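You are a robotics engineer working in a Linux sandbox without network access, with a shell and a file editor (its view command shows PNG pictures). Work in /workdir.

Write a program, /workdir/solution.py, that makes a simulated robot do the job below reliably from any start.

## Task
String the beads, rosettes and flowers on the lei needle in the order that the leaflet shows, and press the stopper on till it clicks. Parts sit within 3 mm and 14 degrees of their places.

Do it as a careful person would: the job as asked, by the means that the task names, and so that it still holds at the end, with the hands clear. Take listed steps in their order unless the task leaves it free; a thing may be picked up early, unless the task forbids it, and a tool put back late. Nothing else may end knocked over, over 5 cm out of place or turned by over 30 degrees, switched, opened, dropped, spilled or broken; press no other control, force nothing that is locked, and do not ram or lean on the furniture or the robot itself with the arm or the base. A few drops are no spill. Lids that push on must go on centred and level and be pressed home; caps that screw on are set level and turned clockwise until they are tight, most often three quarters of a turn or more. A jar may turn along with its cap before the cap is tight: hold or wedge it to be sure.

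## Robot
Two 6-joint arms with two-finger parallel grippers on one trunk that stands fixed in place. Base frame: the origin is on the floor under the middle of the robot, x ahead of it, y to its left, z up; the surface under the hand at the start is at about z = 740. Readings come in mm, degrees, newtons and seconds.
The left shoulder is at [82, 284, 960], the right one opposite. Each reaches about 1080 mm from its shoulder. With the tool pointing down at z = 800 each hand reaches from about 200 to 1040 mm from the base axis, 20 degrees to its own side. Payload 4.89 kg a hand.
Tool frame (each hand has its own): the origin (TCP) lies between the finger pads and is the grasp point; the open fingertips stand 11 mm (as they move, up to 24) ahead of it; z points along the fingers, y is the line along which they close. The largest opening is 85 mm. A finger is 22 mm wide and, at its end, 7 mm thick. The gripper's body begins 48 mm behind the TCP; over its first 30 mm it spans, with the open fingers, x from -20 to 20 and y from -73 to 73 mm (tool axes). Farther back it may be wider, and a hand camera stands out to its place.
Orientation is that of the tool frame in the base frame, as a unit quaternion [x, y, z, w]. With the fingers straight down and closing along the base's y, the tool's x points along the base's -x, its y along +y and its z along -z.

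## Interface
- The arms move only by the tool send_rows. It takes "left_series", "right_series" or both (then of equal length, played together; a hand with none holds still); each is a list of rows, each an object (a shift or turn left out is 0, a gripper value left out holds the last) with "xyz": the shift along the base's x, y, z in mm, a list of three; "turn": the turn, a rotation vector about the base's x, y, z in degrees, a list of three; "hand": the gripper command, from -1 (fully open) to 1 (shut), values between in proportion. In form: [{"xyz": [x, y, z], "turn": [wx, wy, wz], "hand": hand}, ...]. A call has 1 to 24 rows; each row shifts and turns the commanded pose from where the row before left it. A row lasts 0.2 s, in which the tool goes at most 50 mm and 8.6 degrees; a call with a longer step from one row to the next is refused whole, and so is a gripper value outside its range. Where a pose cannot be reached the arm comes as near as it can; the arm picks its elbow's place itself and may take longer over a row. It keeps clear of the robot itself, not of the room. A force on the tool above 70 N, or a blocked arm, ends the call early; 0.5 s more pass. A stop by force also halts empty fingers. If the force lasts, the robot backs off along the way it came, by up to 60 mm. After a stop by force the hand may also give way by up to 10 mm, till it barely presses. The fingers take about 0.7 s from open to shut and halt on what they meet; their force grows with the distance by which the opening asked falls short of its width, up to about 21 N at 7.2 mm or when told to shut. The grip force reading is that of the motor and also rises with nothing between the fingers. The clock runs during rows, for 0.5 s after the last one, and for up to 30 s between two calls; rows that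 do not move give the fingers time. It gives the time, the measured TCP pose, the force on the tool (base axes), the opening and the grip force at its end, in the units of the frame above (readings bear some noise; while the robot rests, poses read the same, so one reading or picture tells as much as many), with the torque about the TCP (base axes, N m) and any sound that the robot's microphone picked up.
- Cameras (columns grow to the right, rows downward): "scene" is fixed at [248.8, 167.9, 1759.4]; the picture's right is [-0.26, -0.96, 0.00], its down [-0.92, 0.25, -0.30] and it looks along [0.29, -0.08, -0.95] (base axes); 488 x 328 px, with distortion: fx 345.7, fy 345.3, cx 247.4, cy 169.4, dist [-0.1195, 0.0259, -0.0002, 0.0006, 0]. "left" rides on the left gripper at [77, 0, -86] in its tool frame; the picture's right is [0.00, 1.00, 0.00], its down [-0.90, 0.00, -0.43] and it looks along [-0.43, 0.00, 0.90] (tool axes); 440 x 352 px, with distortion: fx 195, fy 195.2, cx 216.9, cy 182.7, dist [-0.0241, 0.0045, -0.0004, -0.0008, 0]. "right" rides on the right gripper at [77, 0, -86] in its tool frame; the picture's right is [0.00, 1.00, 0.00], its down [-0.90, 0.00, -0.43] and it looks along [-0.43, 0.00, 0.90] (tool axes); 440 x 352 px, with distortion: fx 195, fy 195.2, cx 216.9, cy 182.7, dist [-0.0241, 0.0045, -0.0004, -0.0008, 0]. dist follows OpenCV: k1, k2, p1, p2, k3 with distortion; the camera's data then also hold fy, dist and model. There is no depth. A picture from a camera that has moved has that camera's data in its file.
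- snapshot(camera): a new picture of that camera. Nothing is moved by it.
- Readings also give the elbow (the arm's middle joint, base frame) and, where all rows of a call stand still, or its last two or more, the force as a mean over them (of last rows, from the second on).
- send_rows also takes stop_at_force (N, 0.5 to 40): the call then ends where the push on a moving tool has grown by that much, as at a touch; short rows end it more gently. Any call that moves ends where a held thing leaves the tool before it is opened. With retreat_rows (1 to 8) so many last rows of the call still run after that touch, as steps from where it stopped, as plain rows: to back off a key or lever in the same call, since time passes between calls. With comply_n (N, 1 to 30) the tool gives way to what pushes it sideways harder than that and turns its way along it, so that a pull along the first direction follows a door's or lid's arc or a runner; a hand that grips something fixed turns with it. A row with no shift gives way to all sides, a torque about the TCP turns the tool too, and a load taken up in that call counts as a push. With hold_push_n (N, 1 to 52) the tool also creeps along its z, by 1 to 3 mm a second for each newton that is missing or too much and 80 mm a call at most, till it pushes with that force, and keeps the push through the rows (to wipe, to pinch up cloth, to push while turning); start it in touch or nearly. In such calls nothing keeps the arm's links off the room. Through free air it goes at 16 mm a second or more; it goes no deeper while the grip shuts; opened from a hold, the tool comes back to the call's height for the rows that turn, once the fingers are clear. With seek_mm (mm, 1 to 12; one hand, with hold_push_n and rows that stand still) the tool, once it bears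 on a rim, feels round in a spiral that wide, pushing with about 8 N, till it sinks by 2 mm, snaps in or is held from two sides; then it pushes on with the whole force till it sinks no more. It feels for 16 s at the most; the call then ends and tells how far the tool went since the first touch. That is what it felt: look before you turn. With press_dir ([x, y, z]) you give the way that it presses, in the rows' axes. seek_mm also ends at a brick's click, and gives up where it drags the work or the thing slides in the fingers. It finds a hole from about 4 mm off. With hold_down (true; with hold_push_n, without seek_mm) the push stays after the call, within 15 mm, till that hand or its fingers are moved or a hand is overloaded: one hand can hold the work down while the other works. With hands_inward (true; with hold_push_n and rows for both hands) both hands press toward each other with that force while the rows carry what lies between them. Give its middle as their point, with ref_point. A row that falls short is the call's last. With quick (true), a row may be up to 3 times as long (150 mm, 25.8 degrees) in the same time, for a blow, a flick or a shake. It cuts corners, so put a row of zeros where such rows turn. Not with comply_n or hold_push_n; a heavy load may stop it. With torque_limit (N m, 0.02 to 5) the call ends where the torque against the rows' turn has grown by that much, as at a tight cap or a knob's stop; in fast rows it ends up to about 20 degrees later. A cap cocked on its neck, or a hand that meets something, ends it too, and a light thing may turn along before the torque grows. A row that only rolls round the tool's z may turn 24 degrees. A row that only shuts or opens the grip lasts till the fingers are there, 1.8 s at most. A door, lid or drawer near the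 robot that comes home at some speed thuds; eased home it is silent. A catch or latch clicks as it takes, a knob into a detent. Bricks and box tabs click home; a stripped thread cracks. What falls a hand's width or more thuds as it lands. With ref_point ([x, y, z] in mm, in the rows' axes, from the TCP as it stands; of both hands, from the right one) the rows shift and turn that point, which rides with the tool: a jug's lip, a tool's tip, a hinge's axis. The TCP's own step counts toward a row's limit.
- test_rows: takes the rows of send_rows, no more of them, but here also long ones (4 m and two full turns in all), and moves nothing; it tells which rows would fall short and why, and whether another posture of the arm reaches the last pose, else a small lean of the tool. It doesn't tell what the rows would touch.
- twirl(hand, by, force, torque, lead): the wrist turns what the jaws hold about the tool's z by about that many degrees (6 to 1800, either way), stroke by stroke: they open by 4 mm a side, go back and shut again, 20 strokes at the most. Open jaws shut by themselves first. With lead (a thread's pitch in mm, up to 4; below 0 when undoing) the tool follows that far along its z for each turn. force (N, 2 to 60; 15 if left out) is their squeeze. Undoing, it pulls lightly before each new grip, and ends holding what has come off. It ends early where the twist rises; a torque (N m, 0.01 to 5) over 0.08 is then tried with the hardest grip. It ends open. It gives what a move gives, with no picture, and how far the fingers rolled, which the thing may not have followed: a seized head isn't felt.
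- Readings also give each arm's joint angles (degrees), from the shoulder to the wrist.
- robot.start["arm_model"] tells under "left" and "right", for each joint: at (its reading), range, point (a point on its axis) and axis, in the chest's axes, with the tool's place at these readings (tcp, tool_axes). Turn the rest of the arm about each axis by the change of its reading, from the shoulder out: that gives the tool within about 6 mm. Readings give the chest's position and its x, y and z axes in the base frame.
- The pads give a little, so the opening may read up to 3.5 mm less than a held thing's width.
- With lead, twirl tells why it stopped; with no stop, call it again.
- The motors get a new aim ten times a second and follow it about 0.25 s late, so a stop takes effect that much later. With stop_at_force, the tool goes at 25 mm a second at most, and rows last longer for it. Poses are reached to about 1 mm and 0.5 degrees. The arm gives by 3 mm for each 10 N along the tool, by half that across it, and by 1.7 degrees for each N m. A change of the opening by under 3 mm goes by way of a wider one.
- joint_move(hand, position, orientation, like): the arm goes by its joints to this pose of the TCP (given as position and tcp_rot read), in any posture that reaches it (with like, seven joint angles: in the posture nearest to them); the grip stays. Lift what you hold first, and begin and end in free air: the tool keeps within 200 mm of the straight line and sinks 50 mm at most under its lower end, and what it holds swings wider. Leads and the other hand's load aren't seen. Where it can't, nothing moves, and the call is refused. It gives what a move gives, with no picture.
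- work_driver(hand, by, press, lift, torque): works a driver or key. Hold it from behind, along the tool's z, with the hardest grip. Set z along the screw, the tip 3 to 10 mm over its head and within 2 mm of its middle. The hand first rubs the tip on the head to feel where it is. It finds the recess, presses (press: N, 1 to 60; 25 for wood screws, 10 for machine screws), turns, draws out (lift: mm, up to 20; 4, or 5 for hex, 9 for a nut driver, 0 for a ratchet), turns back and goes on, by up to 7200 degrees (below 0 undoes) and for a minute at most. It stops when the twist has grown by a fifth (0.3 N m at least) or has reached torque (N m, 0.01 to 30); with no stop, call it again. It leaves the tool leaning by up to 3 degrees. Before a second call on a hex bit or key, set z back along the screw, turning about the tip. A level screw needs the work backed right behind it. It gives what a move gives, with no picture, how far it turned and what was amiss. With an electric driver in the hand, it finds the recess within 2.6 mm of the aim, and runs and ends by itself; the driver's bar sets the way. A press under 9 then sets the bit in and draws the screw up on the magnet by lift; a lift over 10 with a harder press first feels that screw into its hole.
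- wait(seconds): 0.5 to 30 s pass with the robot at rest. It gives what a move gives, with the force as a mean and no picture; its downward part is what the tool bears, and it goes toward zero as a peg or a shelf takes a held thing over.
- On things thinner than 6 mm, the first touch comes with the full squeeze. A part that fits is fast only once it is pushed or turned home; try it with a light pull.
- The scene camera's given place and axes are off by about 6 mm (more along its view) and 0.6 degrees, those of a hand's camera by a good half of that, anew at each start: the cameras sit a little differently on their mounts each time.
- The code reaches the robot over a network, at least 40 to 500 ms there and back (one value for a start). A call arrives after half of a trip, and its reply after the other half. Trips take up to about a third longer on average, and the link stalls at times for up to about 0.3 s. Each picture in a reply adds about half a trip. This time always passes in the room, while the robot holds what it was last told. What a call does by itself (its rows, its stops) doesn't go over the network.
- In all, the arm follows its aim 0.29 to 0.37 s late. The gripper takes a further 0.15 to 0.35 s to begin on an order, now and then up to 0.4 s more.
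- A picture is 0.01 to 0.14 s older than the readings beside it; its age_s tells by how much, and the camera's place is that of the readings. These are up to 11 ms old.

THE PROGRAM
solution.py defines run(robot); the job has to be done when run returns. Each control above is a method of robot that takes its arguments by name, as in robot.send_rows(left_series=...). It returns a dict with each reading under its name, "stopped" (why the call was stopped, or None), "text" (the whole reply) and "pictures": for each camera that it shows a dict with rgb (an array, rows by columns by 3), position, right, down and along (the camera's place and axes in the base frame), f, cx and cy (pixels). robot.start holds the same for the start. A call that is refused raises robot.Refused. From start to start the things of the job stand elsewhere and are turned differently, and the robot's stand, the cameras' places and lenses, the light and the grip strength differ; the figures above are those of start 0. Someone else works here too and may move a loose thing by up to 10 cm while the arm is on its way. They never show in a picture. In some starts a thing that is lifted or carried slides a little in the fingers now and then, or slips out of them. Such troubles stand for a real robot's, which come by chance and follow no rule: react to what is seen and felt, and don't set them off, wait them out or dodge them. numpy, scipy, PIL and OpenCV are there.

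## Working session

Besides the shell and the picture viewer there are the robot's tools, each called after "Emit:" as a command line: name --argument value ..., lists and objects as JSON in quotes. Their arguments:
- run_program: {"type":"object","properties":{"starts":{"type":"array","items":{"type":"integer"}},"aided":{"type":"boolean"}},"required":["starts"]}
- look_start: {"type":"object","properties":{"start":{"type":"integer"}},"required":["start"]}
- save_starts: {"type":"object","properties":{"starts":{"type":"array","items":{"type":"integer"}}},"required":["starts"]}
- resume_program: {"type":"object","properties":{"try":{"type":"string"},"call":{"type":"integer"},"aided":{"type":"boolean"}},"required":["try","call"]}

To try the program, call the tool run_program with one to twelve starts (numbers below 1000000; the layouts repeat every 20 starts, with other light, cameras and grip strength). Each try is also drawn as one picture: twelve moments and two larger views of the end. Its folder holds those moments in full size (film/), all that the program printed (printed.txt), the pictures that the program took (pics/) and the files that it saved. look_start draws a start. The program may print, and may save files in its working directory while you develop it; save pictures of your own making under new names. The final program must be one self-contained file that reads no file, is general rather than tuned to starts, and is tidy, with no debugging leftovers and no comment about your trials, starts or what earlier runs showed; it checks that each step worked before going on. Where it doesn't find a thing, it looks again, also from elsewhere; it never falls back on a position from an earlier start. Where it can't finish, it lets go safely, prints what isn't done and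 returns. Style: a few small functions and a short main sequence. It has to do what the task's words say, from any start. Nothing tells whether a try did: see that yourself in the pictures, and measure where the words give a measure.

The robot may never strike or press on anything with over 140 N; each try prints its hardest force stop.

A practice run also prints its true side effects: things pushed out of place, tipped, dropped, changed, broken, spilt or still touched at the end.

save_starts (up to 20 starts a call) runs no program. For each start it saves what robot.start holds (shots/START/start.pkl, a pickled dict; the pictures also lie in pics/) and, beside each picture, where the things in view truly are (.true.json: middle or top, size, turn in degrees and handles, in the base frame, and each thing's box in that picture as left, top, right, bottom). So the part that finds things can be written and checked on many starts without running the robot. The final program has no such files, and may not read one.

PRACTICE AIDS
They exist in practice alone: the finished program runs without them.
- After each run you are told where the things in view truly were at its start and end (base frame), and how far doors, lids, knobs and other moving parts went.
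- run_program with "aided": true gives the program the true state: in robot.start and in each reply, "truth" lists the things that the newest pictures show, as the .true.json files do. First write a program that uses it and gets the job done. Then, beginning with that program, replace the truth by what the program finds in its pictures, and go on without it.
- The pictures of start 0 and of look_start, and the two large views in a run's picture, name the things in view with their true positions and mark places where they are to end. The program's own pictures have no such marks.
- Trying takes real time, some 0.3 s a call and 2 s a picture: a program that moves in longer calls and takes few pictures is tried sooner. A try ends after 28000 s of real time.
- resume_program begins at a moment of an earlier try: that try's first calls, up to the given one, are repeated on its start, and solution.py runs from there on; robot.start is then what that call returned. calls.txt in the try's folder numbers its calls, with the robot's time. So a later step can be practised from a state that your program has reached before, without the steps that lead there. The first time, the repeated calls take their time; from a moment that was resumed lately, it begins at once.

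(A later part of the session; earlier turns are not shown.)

View /workdir/tmp/m_scene0.png

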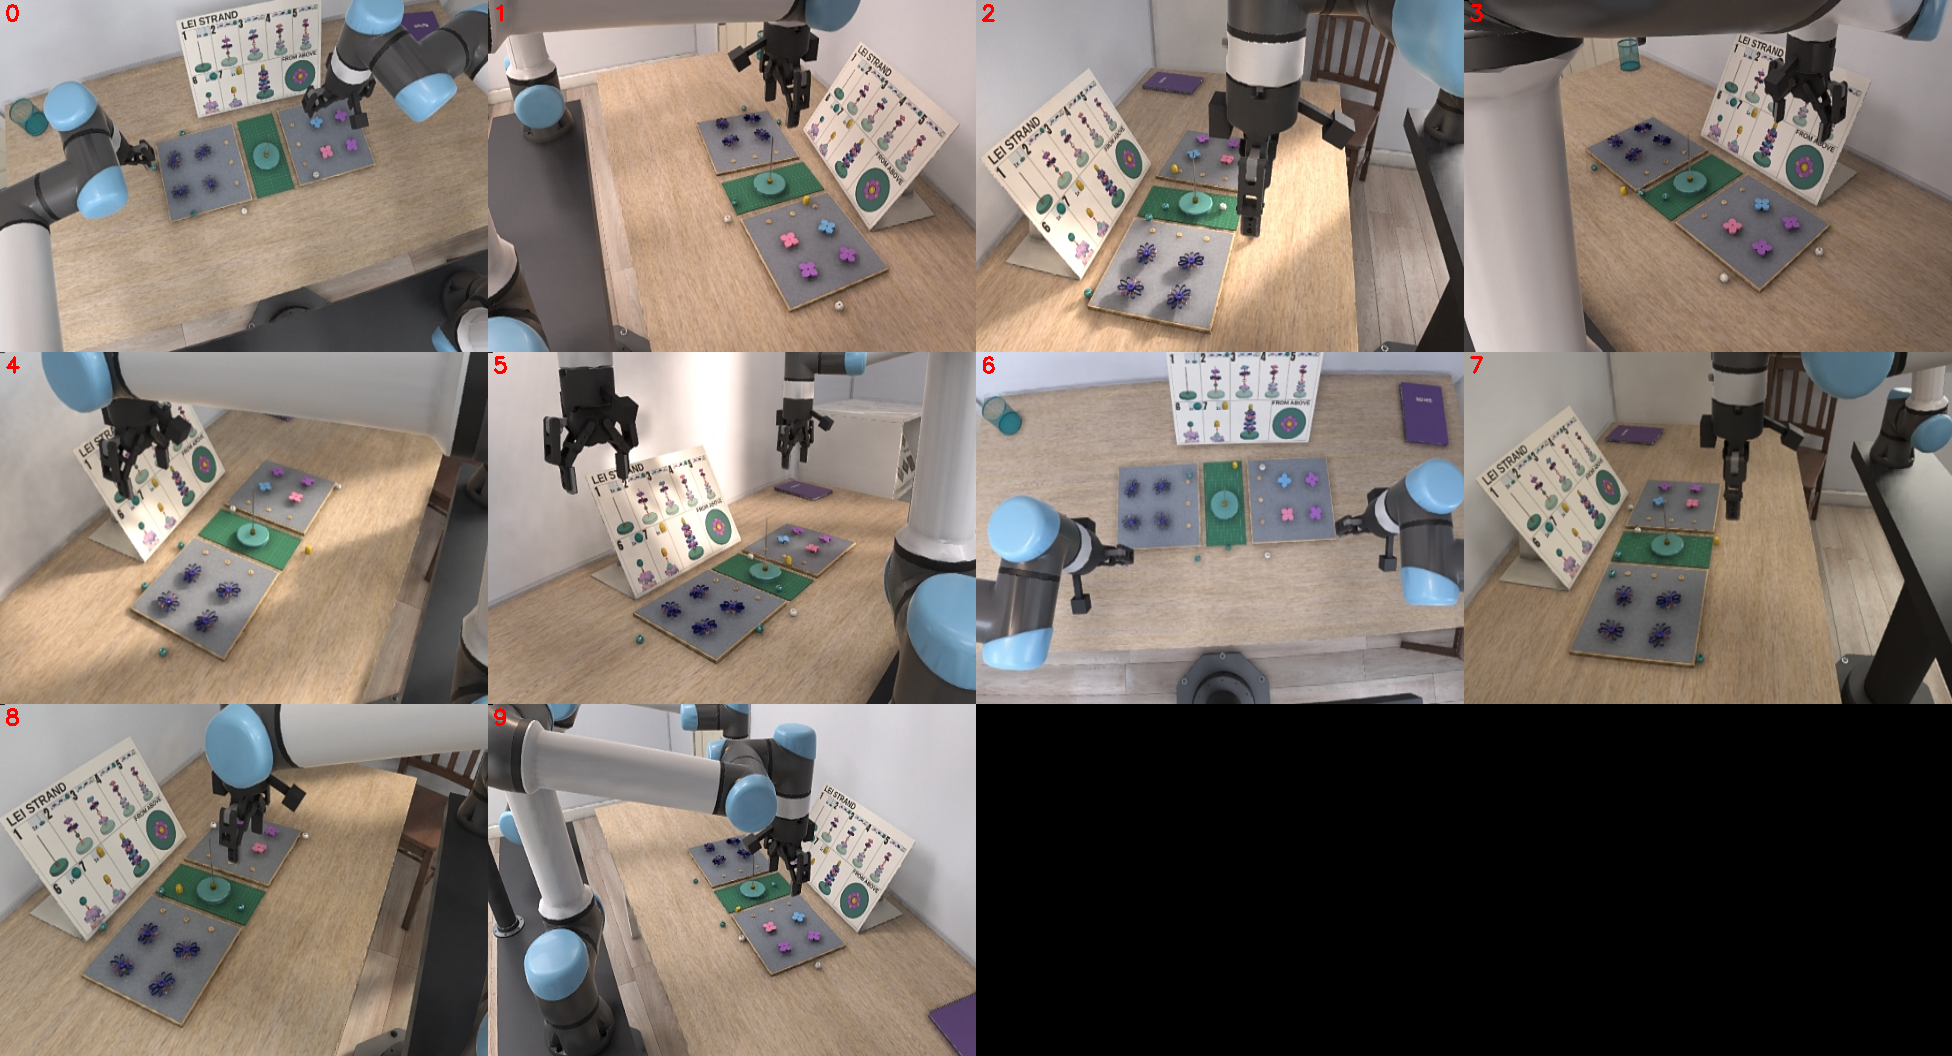

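View /workdir/tmp/m_right0.png

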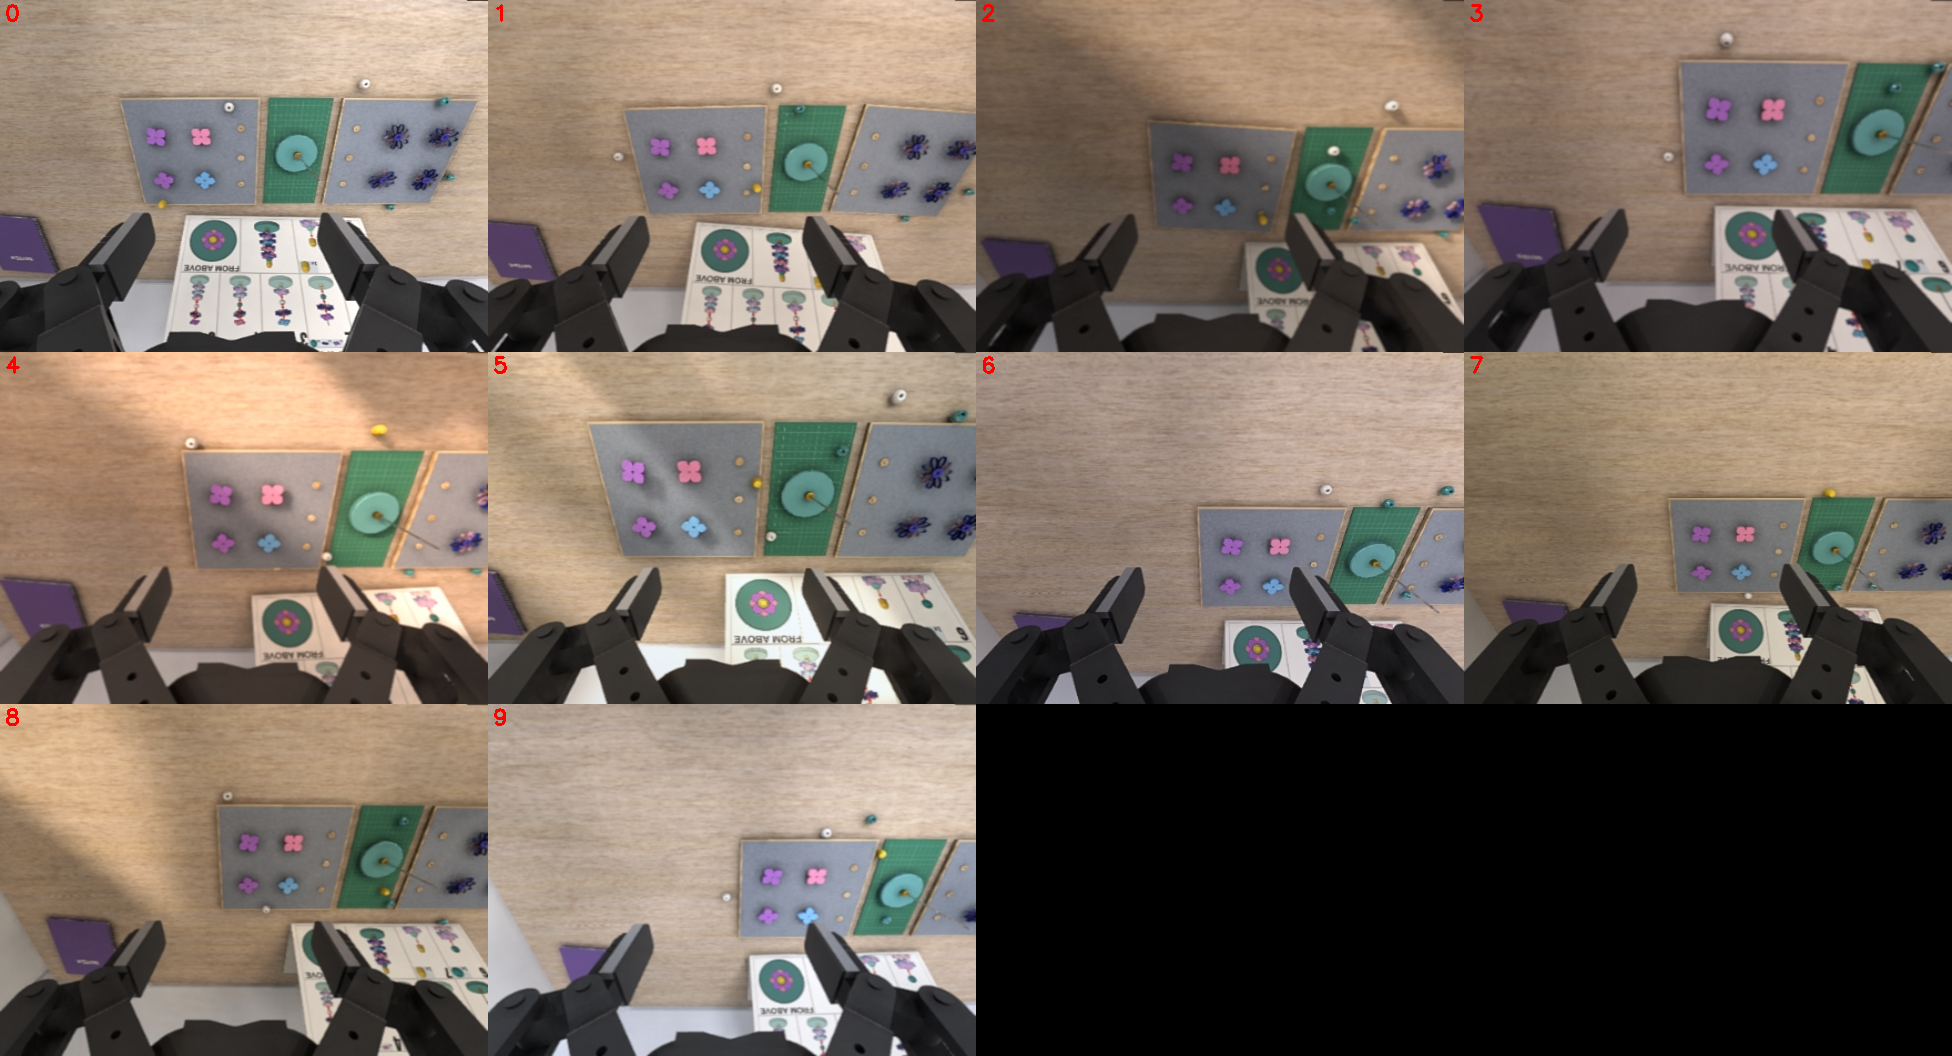

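```bash
cd /workdir; cat > lib0.py <<'E'
import numpy as np, cv2, pickle, time
from scipy.spatial.transform import Rotation as Rot
DOWN=Rot.from_quat([0,1,0,0])
def ori(yaw=0,pitch=0):
    # pitch>0: fingers lean forward (+x before yaw)
    return Rot.from_euler('z',yaw,degrees=True)*Rot.from_euler('y',-pitch,degrees=True)*DOWN
class Arm:
    last=None
    def __init__(s,robot,name):
        s.r=robot; s.n=name; Arm.last=robot.start
    @property
    def p(s): return np.array(Arm.last[s.n+'_position'],float)
    @property
    def R(s): return Rot.from_quat(Arm.last[s.n+'_tcp_rot'])
    def rows(s,rows,**k):
        Arm.last=s.r.send_rows(**{s.n+'_series':rows},**k)
        return Arm.last
    def go(s,p=None,R=None,step=45,hand=None,**k):
        p=s.p if p is None else np.array(p,float); R=s.R if R is None else R
        d=p-s.p; w=np.degrees((R*s.R.inv()).as_rotvec())
        n=int(max(1,np.ceil(np.linalg.norm(d)/step),np.ceil(np.linalg.norm(w)/8.4)))
        row={'xyz':(d/n).tolist(),'turn':(w/n).tolist()}
        if hand is not None: row['hand']=hand
        while n>0:
            r=s.rows([row]*min(n,24),**k); n-=24
            if r['stopped']: print('stopped',r['stopped']); break
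        return r
    def snap(s,name,cam=None):
        cam=cam or s.n
        r=s.r.snapshot(camera=cam); pic=r['pictures'][cam]
        pickle.dump({'pic':pic,'state':{k:v for k,v in Arm.last.items() if k!='pictures'},'snap':{k:v for k,v in r.items() if k!='pictures'}},open(name+'.pkl','wb'))
        cv2.imwrite(name+'.png',pic['rgb'][:,:,::-1])
        return pic
    def camto(s,target,dist,yaw=0,pitch=0,**k):
        R=ori(yaw,pitch); c=np.array(target,float)-dist*R.apply([-.43,0,.903])
        return s.go(c-R.apply([77,0,-86]),R,**k)
E
cat lib0.py > solution.py; cat >> solution.py <<'E'
def run(robot):
    L=Arm(robot,'left'); A=Arm(robot,'right')
    r=A.go([600,-100,1050],ori(0,30)); print(r['text']); print(r.keys(), r['pictures'].keys())
    A.snap('a0')
    A.go([680,10,1000],ori(0,40)); A.snap('a1')
    A.go([700,100,1000],ori(0,40)); A.snap('a2')
    A.go([700,-80,1000],ori(0,40)); A.snap('a3')
    A.go([570,-175,950],ori(0,0))
    A.go([570,-175,800],ori(0,0)); A.snap('b0')
    A.go([513,-122,800],ori(0,0)); A.snap('b1')
    A.go([680,-276,800],ori(0,0)); A.snap('b2')
    A.go([550,-175,950],ori(0,0))
    A.go([610,10,950],ori(0,0)); A.snap('b3')
    A.go([500,-200,1000],ori(0,0))
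    L.go([570,199,950],ori(0,0))
    r=L.go([570,199,800],ori(0,0)); L.snap('c0'); print(r['text'])
    L.go([500,267,800],ori(0,0)); L.snap('c1')
    L.go([670,359,790],ori(0,0)); L.snap('c2')
    print(robot.snapshot(camera='left')['text'])
E
```

```text
(no output)
```

Emit:
run_program --starts '[0]' --aided true

```text
start 0: the program ran to its end; ended at 27 s after 27 calls; force stops 0; side effects: none; picture: runs/003_start0/film.png
truly, at the start (base frame, mm): glass bead middle [755.0, 250.0, 747.0], turned -38.0 degrees; ribbon rosette middle [670.0, 199.0, 762.0], turned -73.0 degrees; lei flower middle [570.0, -260.0, 761.0], turned -56.0 degrees; pearl bead middle [513.0, -122.0, 757.0], turned 63.0 degrees; ribbon rosette middle [670.0, 291.0, 762.0], turned -22.0 degrees; lei flower middle [670.0, -175.0, 761.0], turned -5.0 degrees; glass bead middle [500.0, 267.0, 757.0], turned -78.0 degrees; ribbon rosette middle [570.0, 199.0, 762.0], turned 29.0 degrees; lei flower middle [570.0, -175.0, 761.0], turned 46.0 degrees; pearl bead middle [470.0, 118.0, 747.0], turned -109.0 degrees; ribbon rosette middle [570.0, 291.0, 762.0], turned 80.0 degrees; lei flower middle [670.0, -260.0, 761.0], turned 97.0 degrees; glass bead middle [670.0, 359.0, 748.0], turned 173.0 degrees; needle stopper middle [737.0, -276.0, 760.0], turned -40.0 degrees; strand rosette board middle [620.0, 213.0, 751.0], turned -90.0 degrees; lei needle stand middle [610.0, 10.0, 820.0], turned -90.0 degrees
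truly, at the end (base frame, mm): glass bead middle [755.0, 250.0, 747.0], turned -38.0 degrees; ribbon rosette middle [670.0, 199.0, 762.0], turned -73.0 degrees; lei flower middle [570.0, -260.0, 761.0], turned -56.0 degrees; pearl bead middle [513.0, -122.0, 757.0], turned 63.0 degrees; ribbon rosette middle [670.0, 291.0, 762.0], turned -22.0 degrees; lei flower middle [670.0, -175.0, 761.0], turned -5.0 degrees; glass bead middle [500.0, 267.0, 757.0], turned -78.0 degrees; ribbon rosette middle [570.0, 199.0, 762.0], turned 29.0 degrees; lei flower middle [570.0, -175.0, 761.0], turned 46.0 degrees; pearl bead middle [470.0, 118.0, 747.0], turned -109.0 degrees; ribbon rosette middle [570.0, 291.0, 762.0], turned 80.0 degrees; lei flower middle [670.0, -260.0, 761.0], turned 97.0 degrees; glass bead middle [670.0, 359.0, 748.0], turned 173.0 degrees; needle stopper middle [737.0, -276.0, 760.0], turned -40.0 degrees; strand rosette board middle [620.0, 213.0, 751.0], turned -90.0 degrees; strand petal board middle [620.0, -193.0, 751.0], turned -90.0 degrees
clock: 1.5
left_position: [565.1, 367.7, 1026.0]
left_tcp_rot: [0.0, 1.0, 0.0, 0.0]
left_contact_force: [0.2, -0.4, 0.4]
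left_moment: [0.01, 0.0, 0.0]
left_grip_width: 85.0
left_grip_force: 0.1
left_joint angles: [-9.4, 2.1, 0.0, 105.2, 107.3, 90.0, -9.4]
left_elbow: [75.5, 417.7, 1386.3]
right_position: [600.3, -97.6, 1050.5]
right_tcp_rot: [0.0, 0.966, 0.0, 0.257]
right_contact_force: [0.2, -0.1, 1.3]
right_moment: [-0.04, 0.0, -0.01]
right_grip_width: 85.4
right_grip_force: 0.0
right_joint angles: [22.8, 9.3, 0.0, 105.7, 142.8, 101.1, 20.1]
right_elbow: [121.9, -388.5, 1377.5]
right joints allow a turn about the tool's z of: [150.0, -190.0]
chest position: [-0.1, 0.0, 959.8]
chest axes: [[1.0, 0.0, 0.0], [0.0, 1.0, 0.0], [0.0, 0.0, 1.0]]
dict_keys(['stopped', 'text', 'clock', 'left_position', 'left_tcp_rot', 'left_contact_force', 'left_moment', 'left_grip_width', 'left_grip_force', 'left_joint angles', 'left_elbow', 'right_position', 'right_tcp_rot', 'right_contact_force', 'right_moment', 'right_grip_width', 'right_grip_force', 'right_joint angles', 'right_elbow', "right joints allow a turn about the tool's z of", 'chest position', 'chest axes', 'truth', 'pictures']) dict_keys([])
clock: 23.2
left_position: [567.4, 199.5, 803.0]
left_tcp_rot: [0.0, 1.0, 0.0, 0.0]
left_contact_force: [-0.9, -1.1, -0.2]
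left_moment: [0.01, -0.01, 0.02]
left_grip_width: 85.0
left_grip_force: 0.1
left_joint angles: [9.5, 25.5, 0.0, 114.1, 139.5, 90.0, 9.5]
left_elbow: [237.8, 384.8, 1344.8]
right_position: [501.4, -196.0, 1001.2]
right_tcp_rot: [-0.002, 1.0, 0.005, 0.001]
right_contact_force: [-0.3, 0.2, 0.3]
right_moment: [0.01, 0.0, 0.01]
right_grip_width: 85.4
right_grip_force: 0.1
right_joint angles: [10.9, 1.3, 0.0, 109.9, 111.5, 89.4, 10.8]
right_elbow: [68.4, -410.9, 1383.6]
left joints allow a turn about the tool's z of: [180.0, -160.0]
chest position: [-0.1, 0.0, 959.8]
chest axes: [[1.0, 0.0, 0.0], [0.0, 1.0, 0.0], [0.0, 0.0, 1.0]]
taken
```

```bash
cd /workdir; ls -R runs/003_start0 | head -80; cat runs/003_start0/calls.txt | cut -c1-200 | head; cat > tmp/mo.py <<'E'
import sys, cv2, numpy as np
# usage: mo.py out scale cols [rot] files...
out,sc,cols=sys.argv[1],float(sys.argv[2]),int(sys.argv[3]); fs=sys.argv[4:]
rot=False; crop=None
if fs[0]=='rot': rot=True; fs=fs[1:]
if fs[0].startswith('crop='): crop=[int(x) for x in fs[0][5:].split(',')]; fs=fs[1:]
ims=[]
for f in fs:
    im=cv2.imread(f)
    if crop: im=im[crop[1]:crop[3],crop[0]:crop[2]]
    if rot: im=im[::-1,::-1]
    im=cv2.resize(im,None,fx=sc,fy=sc,interpolation=cv2.INTER_CUBIC if sc>1 else cv2.INTER_AREA)
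    cv2.putText(im,f.split('/')[-1][:-4],(3,14),0,0.5,(0,0,255),1)
    ims.append(im)
h=max(i.shape[0] for i in ims); w=max(i.shape[1] for i in ims)
ims=[cv2.copyMakeBorder(i,0,h-i.shape[0],0,w-i.shape[1],0) for i in ims]
while len(ims)%cols: ims.append(np.zeros_like(ims[0]))
cv2.imwrite(out,np.vstack([np.hstack(ims[i:i+cols]) for i in range(0,len(ims),cols)]))
E
D=$(dirname $(find runs/003_start0 -name a0.png)); python3 tmp/mo.py tmp/o.png 2 2 rot $D/a[0-3].png;  python3 tmp/mo.py tmp/o2.png 1.3 3  $D/b[0-3].png $D/c[0,2].png
```

```text
runs/003_start0:
a0.pkl
a0.png
a1.pkl
a1.png
a2.pkl
a2.png
a3.pkl
a3.png
b0.pkl
b0.png
b1.pkl
b1.png
b2.pkl
b2.png
b3.pkl
b3.png
c0.pkl
c0.png
c1.pkl
c1.png
c2.pkl
c2.png
calls.txt
film
film.png
pics
printed.txt
solution.py

runs/003_start0/film:
00_0s.png
01_0s.png
02_7s.png
03_7s.png
04_14s.png
05_14s.png
06_20s.png
07_20s.png
08_25s.png
09_25s.png
10_27s.png
11_27s.png

runs/003_start0/pics:
000_left.json
000_left.png
000_right.json
000_right.png
000_scene.json
000_scene.png
002_right.json
002_right.png
004_right.json
004_right.png
006_right.json
006_right.png
009_right.json
009_right.png
012_right.json
012_right.png
014_right.json
014_right.png
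017_right.json
017_right.png
020_right.json
020_right.png
025_left.json
025_left.png
028_left.json
028_left.png
030_left.json
030_left.png
031_left.json
031_left.png
1 1.5 s send_rows
2 1.7 s snapshot
3 3.3 s send_rows
4 3.4 s snapshot
5 4.8 s send_rows
6 5.0 s snapshot
7 6.9 s send_rows
8 7.0 s snapshot
9 8.8 s send_rows
10 10.4 s send_rows
```

View /workdir/tmp/o.png

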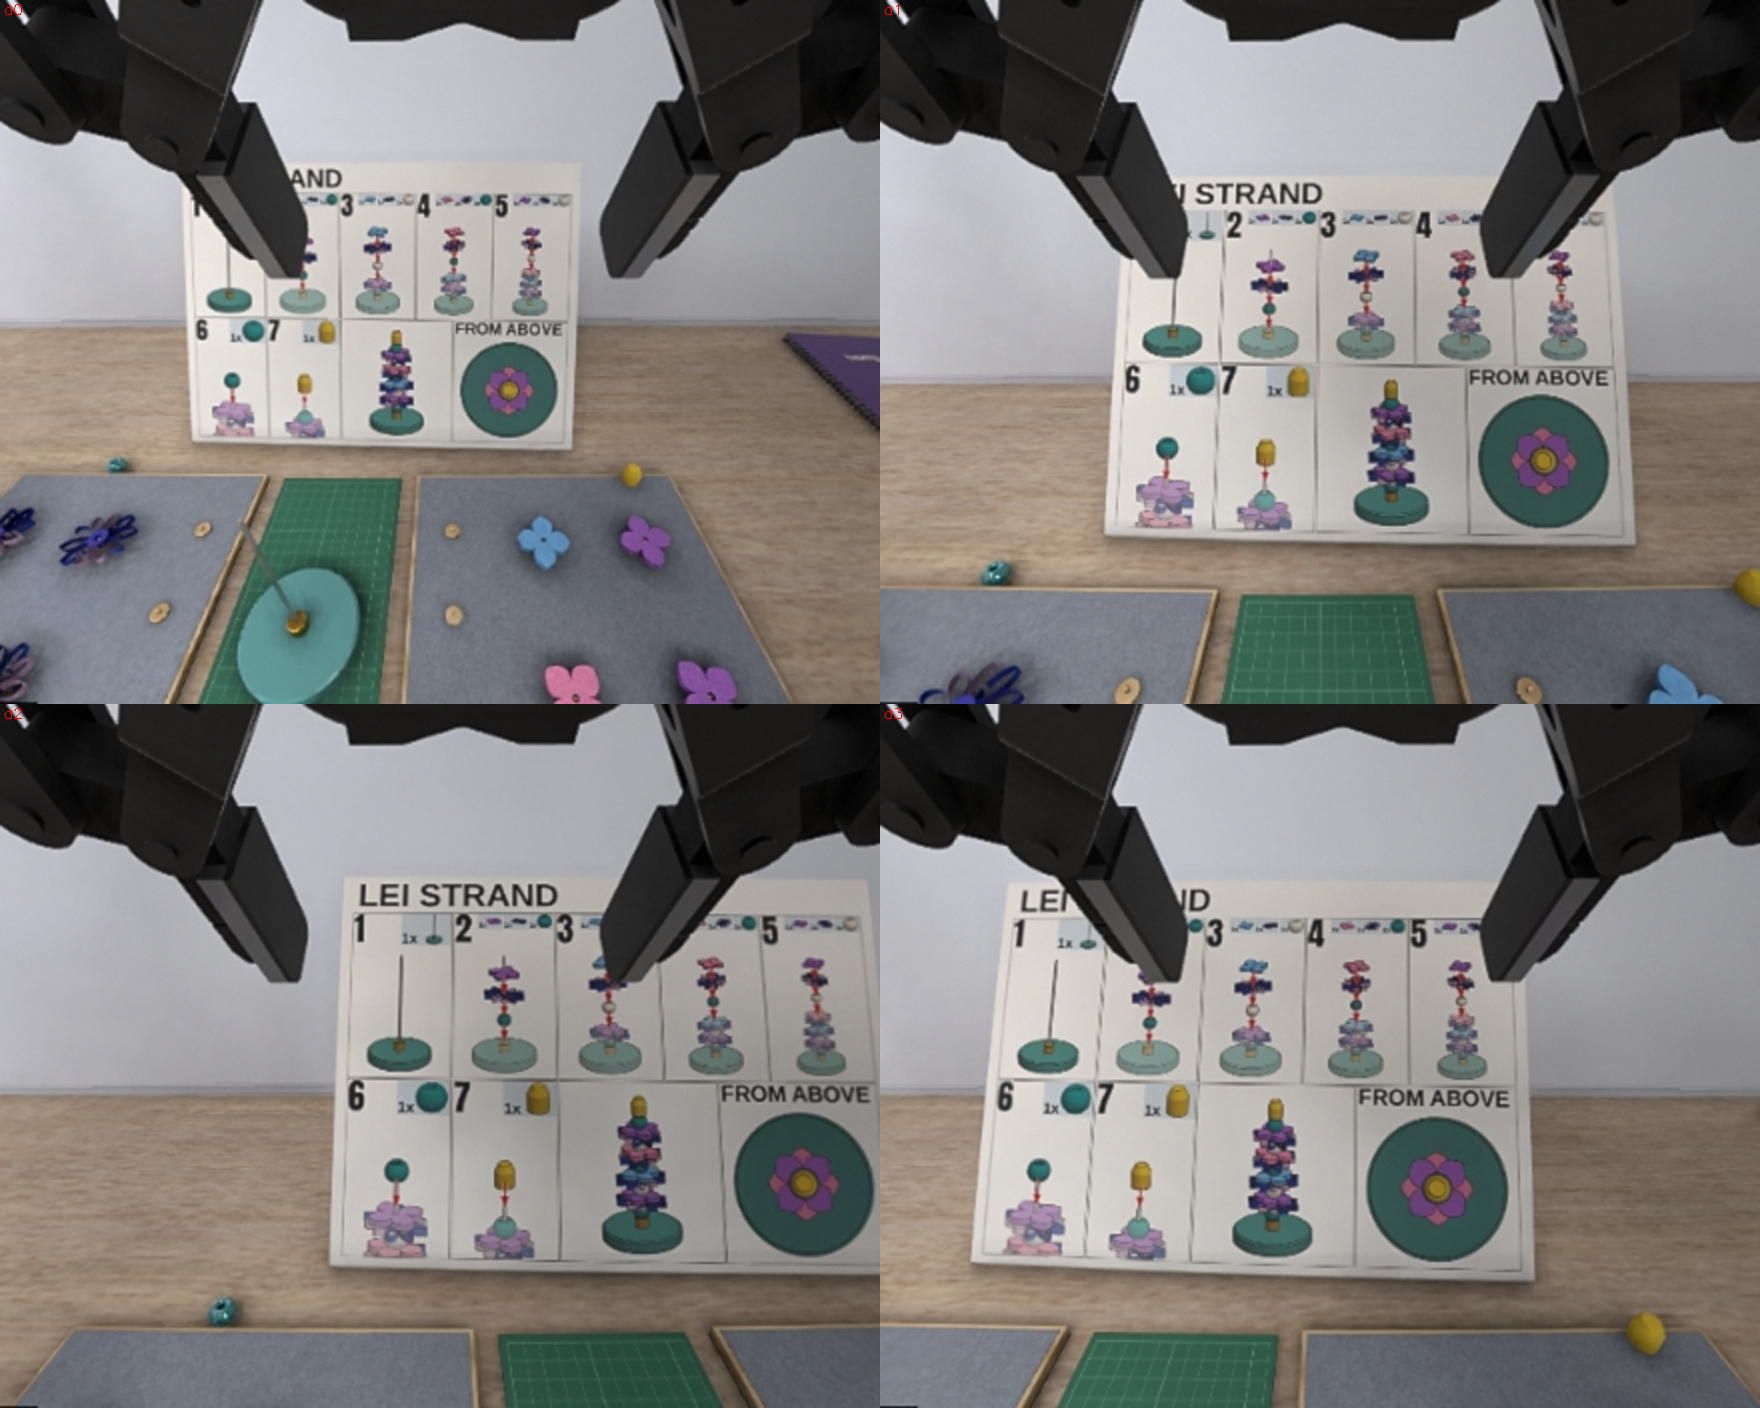

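View /workdir/tmp/o2.png

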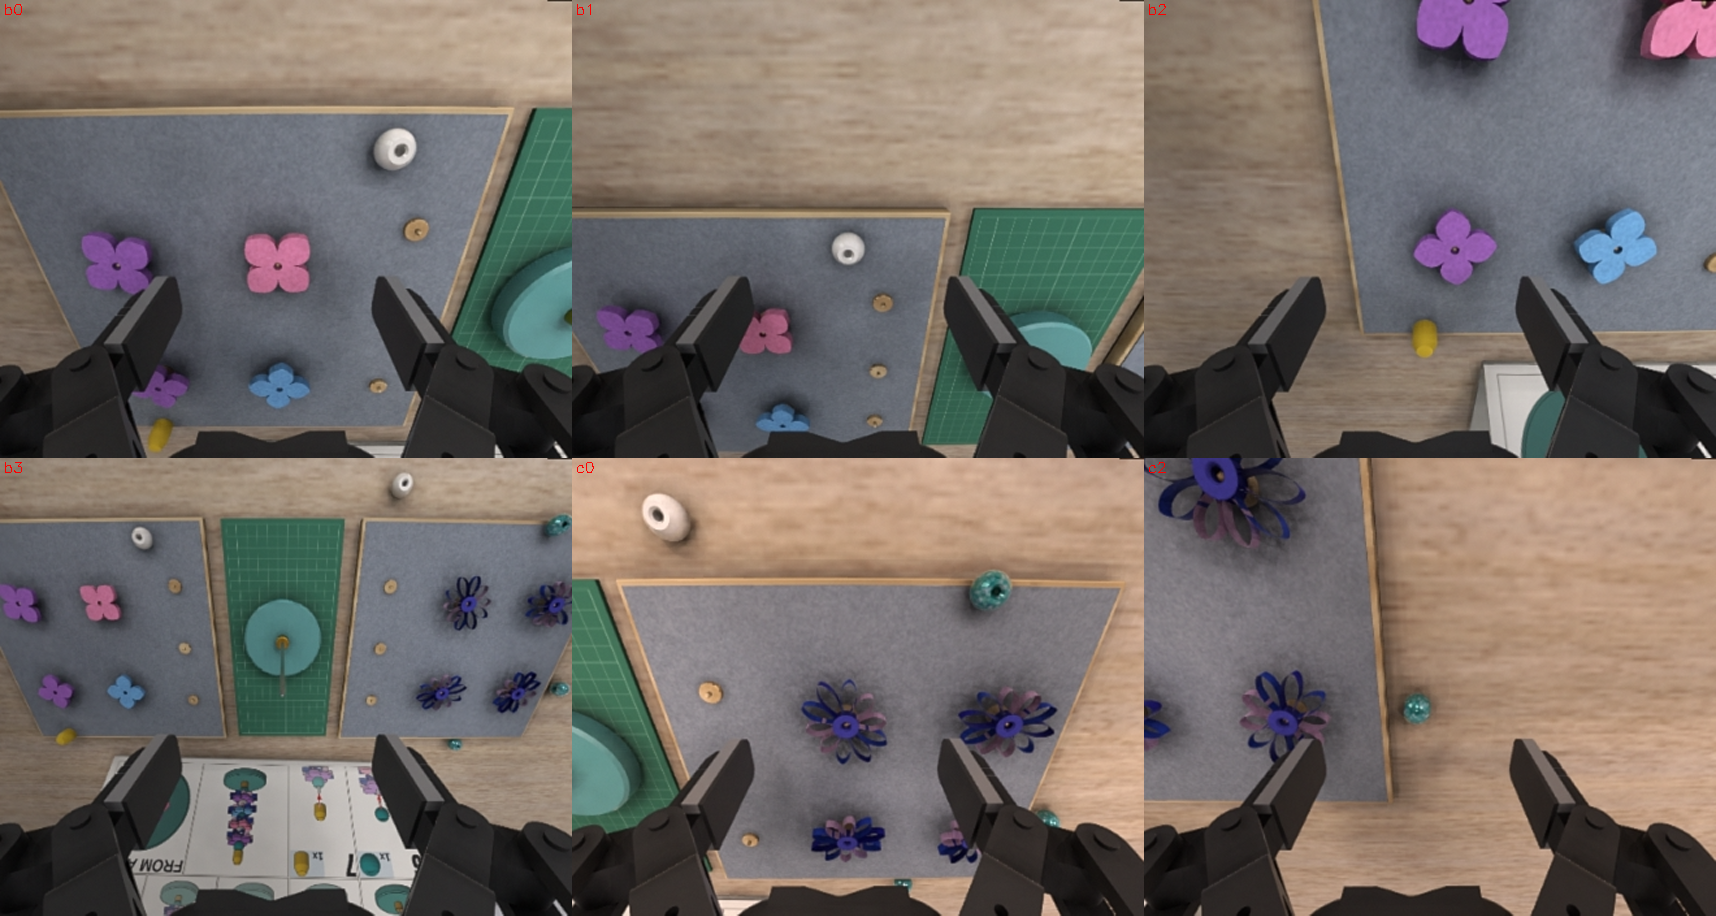

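```bash
cd /workdir; cat > tmp/geo.py <<'E'
import numpy as np, cv2, pickle
def K(p): return np.array([[p['f'],0,p['cx']],[0,p['fy'],p['cy']],[0,0,1.]])
def ax(p): return np.array([p['right'],p['down'],p['along']],float)
def ray(p,uv):
    n=cv2.undistortPoints(np.array(uv,float).reshape(-1,1,2),K(p),np.array(p['dist'],float)).reshape(-1,2)
    d=np.c_[n,np.ones(len(n))]@ax(p); return d/np.linalg.norm(d,axis=1)[:,None]
def proj(p,X):
    c=(np.array(X,float).reshape(-1,3)-p['position'])@ax(p).T
    return cv2.projectPoints(c,np.zeros(3),np.zeros(3),K(p),np.array(p['dist'],float))[0].reshape(-1,2)
def tri(obs):
    A=np.zeros((3,3));b=np.zeros(3)
    for p,uv in obs:
        d=ray(p,uv)[0];M=np.eye(3)-np.outer(d,d);A+=M;b+=M@p['position']
    return np.linalg.solve(A,b)
def load(f): return pickle.load(open(f,'rb'))['pic']
E
python3 - <<'E'
import sys; sys.path.insert(0,'tmp')
from geo import *
a2=load('runs/003_start0/a2.pkl');a3=load('runs/003_start0/a3.pkl');a1=load('runs/003_start0/a1.pkl');a0=load('runs/003_start0/a0.pkl')
f=lambda x,y:(439.5-(x%880)/2,351.5-(y%704)/2)
print(tri([(a2,f(331,1265)),(a3,f(972,1261)),(a0,f(192,441))]))
print(tri([(a2,f(346,878)),(a3,f(1008,883))]))
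print(tri([(a1,f(1635,543)),(a3,f(1534,1279)),(a0,f(573,449))]))
print(a1['position'])
E
```

```text
[778.08186485 184.4071674  748.23451433]
[ 925.75347731  179.66499556 1006.07708787]
[ 770.63311813 -236.56605172  744.3840718 ]
[ 561.9    8.  1017.9]
```

View /workdir/runs/003_start0/film.png

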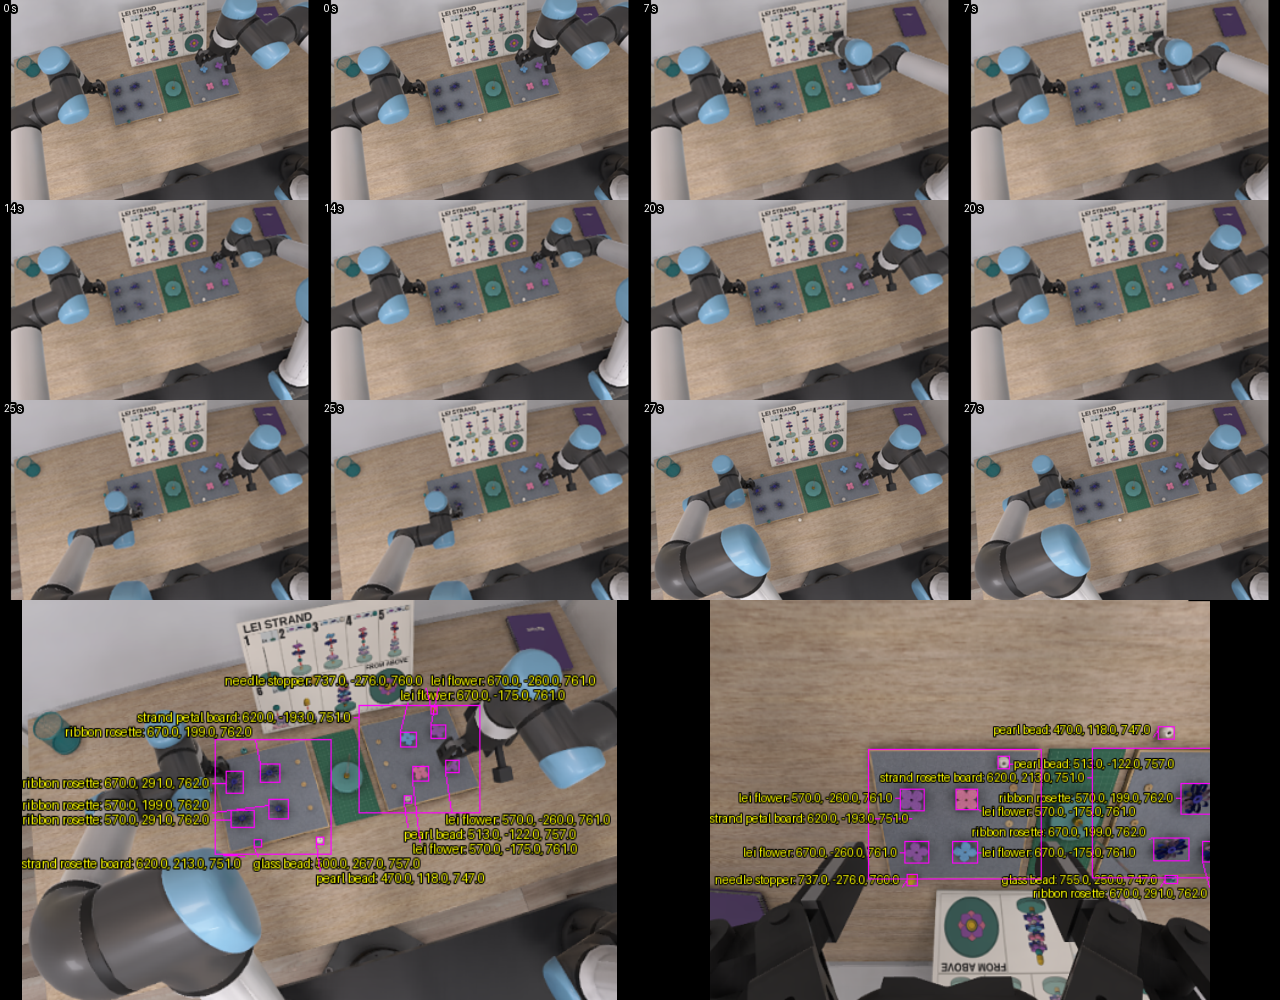

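```bash
cd /workdir; cat lib0.py > solution.py; cat >> solution.py <<'E'
def run(robot):
    L=Arm(robot,'left'); A=Arm(robot,'right')
    A.go([650,-100,1050],ori(0,60))
    O=np.array([774,-26,746.]); U=np.array([.5,0,.866]); N=np.array([-.866,0,.5]); R=ori(0,60)
    for i,(y,u) in enumerate([(80,180),(0,180),(-80,180),(-160,180),(-140,50),(-40,50),(60,50),(150,50)]):
        c=O+U*(u-10)+np.array([0,y,0])+N*118
        A.go(c-R.apply([77,0,-86]),R,step=30); A.snap(f'a{i}')
    A.go([700,0,1050]); A.go([600,-100,1050],ori(0,0))
    A.go([560,-100,1000],ori(90,0))
    A.go([610,-45,900],ori(90,30)); A.snap('n0')
    A.go([610,-45,830],ori(90,30)); A.snap('n1')
    A.go([610,-45,1000],ori(90,0))
E
```

```text
(no output)
```

Emit:
run_program --starts '[0]'

```text
start 0: the program ran to its end; ended at 30 s after 25 calls; force stops 0; side effects: none; picture: runs/004_start0/film.png
truly, at the start (base frame, mm): glass bead middle [755.0, 250.0, 747.0], turned -38.0 degrees; ribbon rosette middle [670.0, 199.0, 762.0], turned -73.0 degrees; lei flower middle [570.0, -260.0, 761.0], turned -56.0 degrees; pearl bead middle [513.0, -122.0, 757.0], turned 63.0 degrees; ribbon rosette middle [670.0, 291.0, 762.0], turned -22.0 degrees; lei flower middle [670.0, -175.0, 761.0], turned -5.0 degrees; glass bead middle [500.0, 267.0, 757.0], turned -78.0 degrees; ribbon rosette middle [570.0, 199.0, 762.0], turned 29.0 degrees; lei flower middle [570.0, -175.0, 761.0], turned 46.0 degrees; pearl bead middle [470.0, 118.0, 747.0], turned -109.0 degrees; ribbon rosette middle [570.0, 291.0, 762.0], turned 80.0 degrees; lei flower middle [670.0, -260.0, 761.0], turned 97.0 degrees; glass bead middle [670.0, 359.0, 748.0], turned 173.0 degrees; needle stopper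 middle [737.0, -276.0, 760.0], turned -40.0 degrees; strand rosette board middle [620.0, 213.0, 751.0], turned -90.0 degrees; lei needle stand middle [610.0, 10.0, 820.0], turned -90.0 degrees
truly, at the end (base frame, mm): glass bead middle [755.0, 250.0, 747.0], turned -38.0 degrees; ribbon rosette middle [670.0, 199.0, 762.0], turned -73.0 degrees; lei flower middle [570.0, -260.0, 761.0], turned -56.0 degrees; pearl bead middle [513.0, -122.0, 757.0], turned 63.0 degrees; ribbon rosette middle [670.0, 291.0, 762.0], turned -22.0 degrees; lei flower middle [670.0, -175.0, 761.0], turned -5.0 degrees; glass bead middle [500.0, 267.0, 757.0], turned -78.0 degrees; ribbon rosette middle [570.0, 199.0, 762.0], turned 29.0 degrees; lei flower middle [570.0, -175.0, 761.0], turned 46.0 degrees; pearl bead middle [470.0, 118.0, 747.0], turned -109.0 degrees; ribbon rosette middle [570.0, 291.0, 762.0], turned 80.0 degrees; lei flower middle [670.0, -260.0, 761.0], turned 97.0 degrees; glass bead middle [670.0, 359.0, 748.0], turned 173.0 degrees; lei needle stand middle [615.0, 11.0, 820.0], turned -82.0 degrees; strand cutting mat middle [620.0, 10.0, 741.0], turned -90.0 degrees; strand petal board middle [620.0, -193.0, 751.0], turned -90.0 degrees
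```

```bash
cd /workdir; D=runs/004_start0; python3 tmp/mo.py tmp/o.png 2 3 rot crop=60,20,380,230 $D/a[0-7].png;  python3 tmp/mo.py tmp/o2.png 2 2 rot $D/n[01].png; python3 - <<'E'
import pickle
for n in ['a4','a5','a6','a7','n0','n1']:
    s=pickle.load(open(f'/workdir/runs/004_start0/{n}.pkl','rb'))['state']
    print(n,s['right_position'],s['right_contact_force'],s['right_joint angles'])
E
```

```text
a4 [803.6, -163.5, 864.1] [-0.9, 0.3, 0.0] [12.4, 49.7, 0.0, 99.4, 208.6, 100.3, 6.4]
a5 [808.6, -64.4, 861.9] [-0.2, 0.1, -0.5] [21.4, 53.7, 0.0, 89.2, 200.9, 108.5, 11.5]
a6 [804.4, 32.6, 863.2] [0.1, -0.5, 0.3] [29.3, 58.4, 0.0, 77.8, 192.8, 115.5, 15.5]
a7 [801.1, 124.2, 862.1] [0.2, 0.4, -0.5] [35.5, 64.3, 0.0, 64.0, 183.1, 120.1, 19.2]
n0 [607.8, -43.8, 901.6] [-1.1, -0.2, 0.3] [12.2, 25.6, 0.0, 102.9, 135.5, 60.9, -75.8]
n1 [609.6, -44.5, 825.2] [0.6, -0.5, -0.7] [12.1, 33.0, 0.0, 105.5, 145.4, 60.6, -76.0]
```

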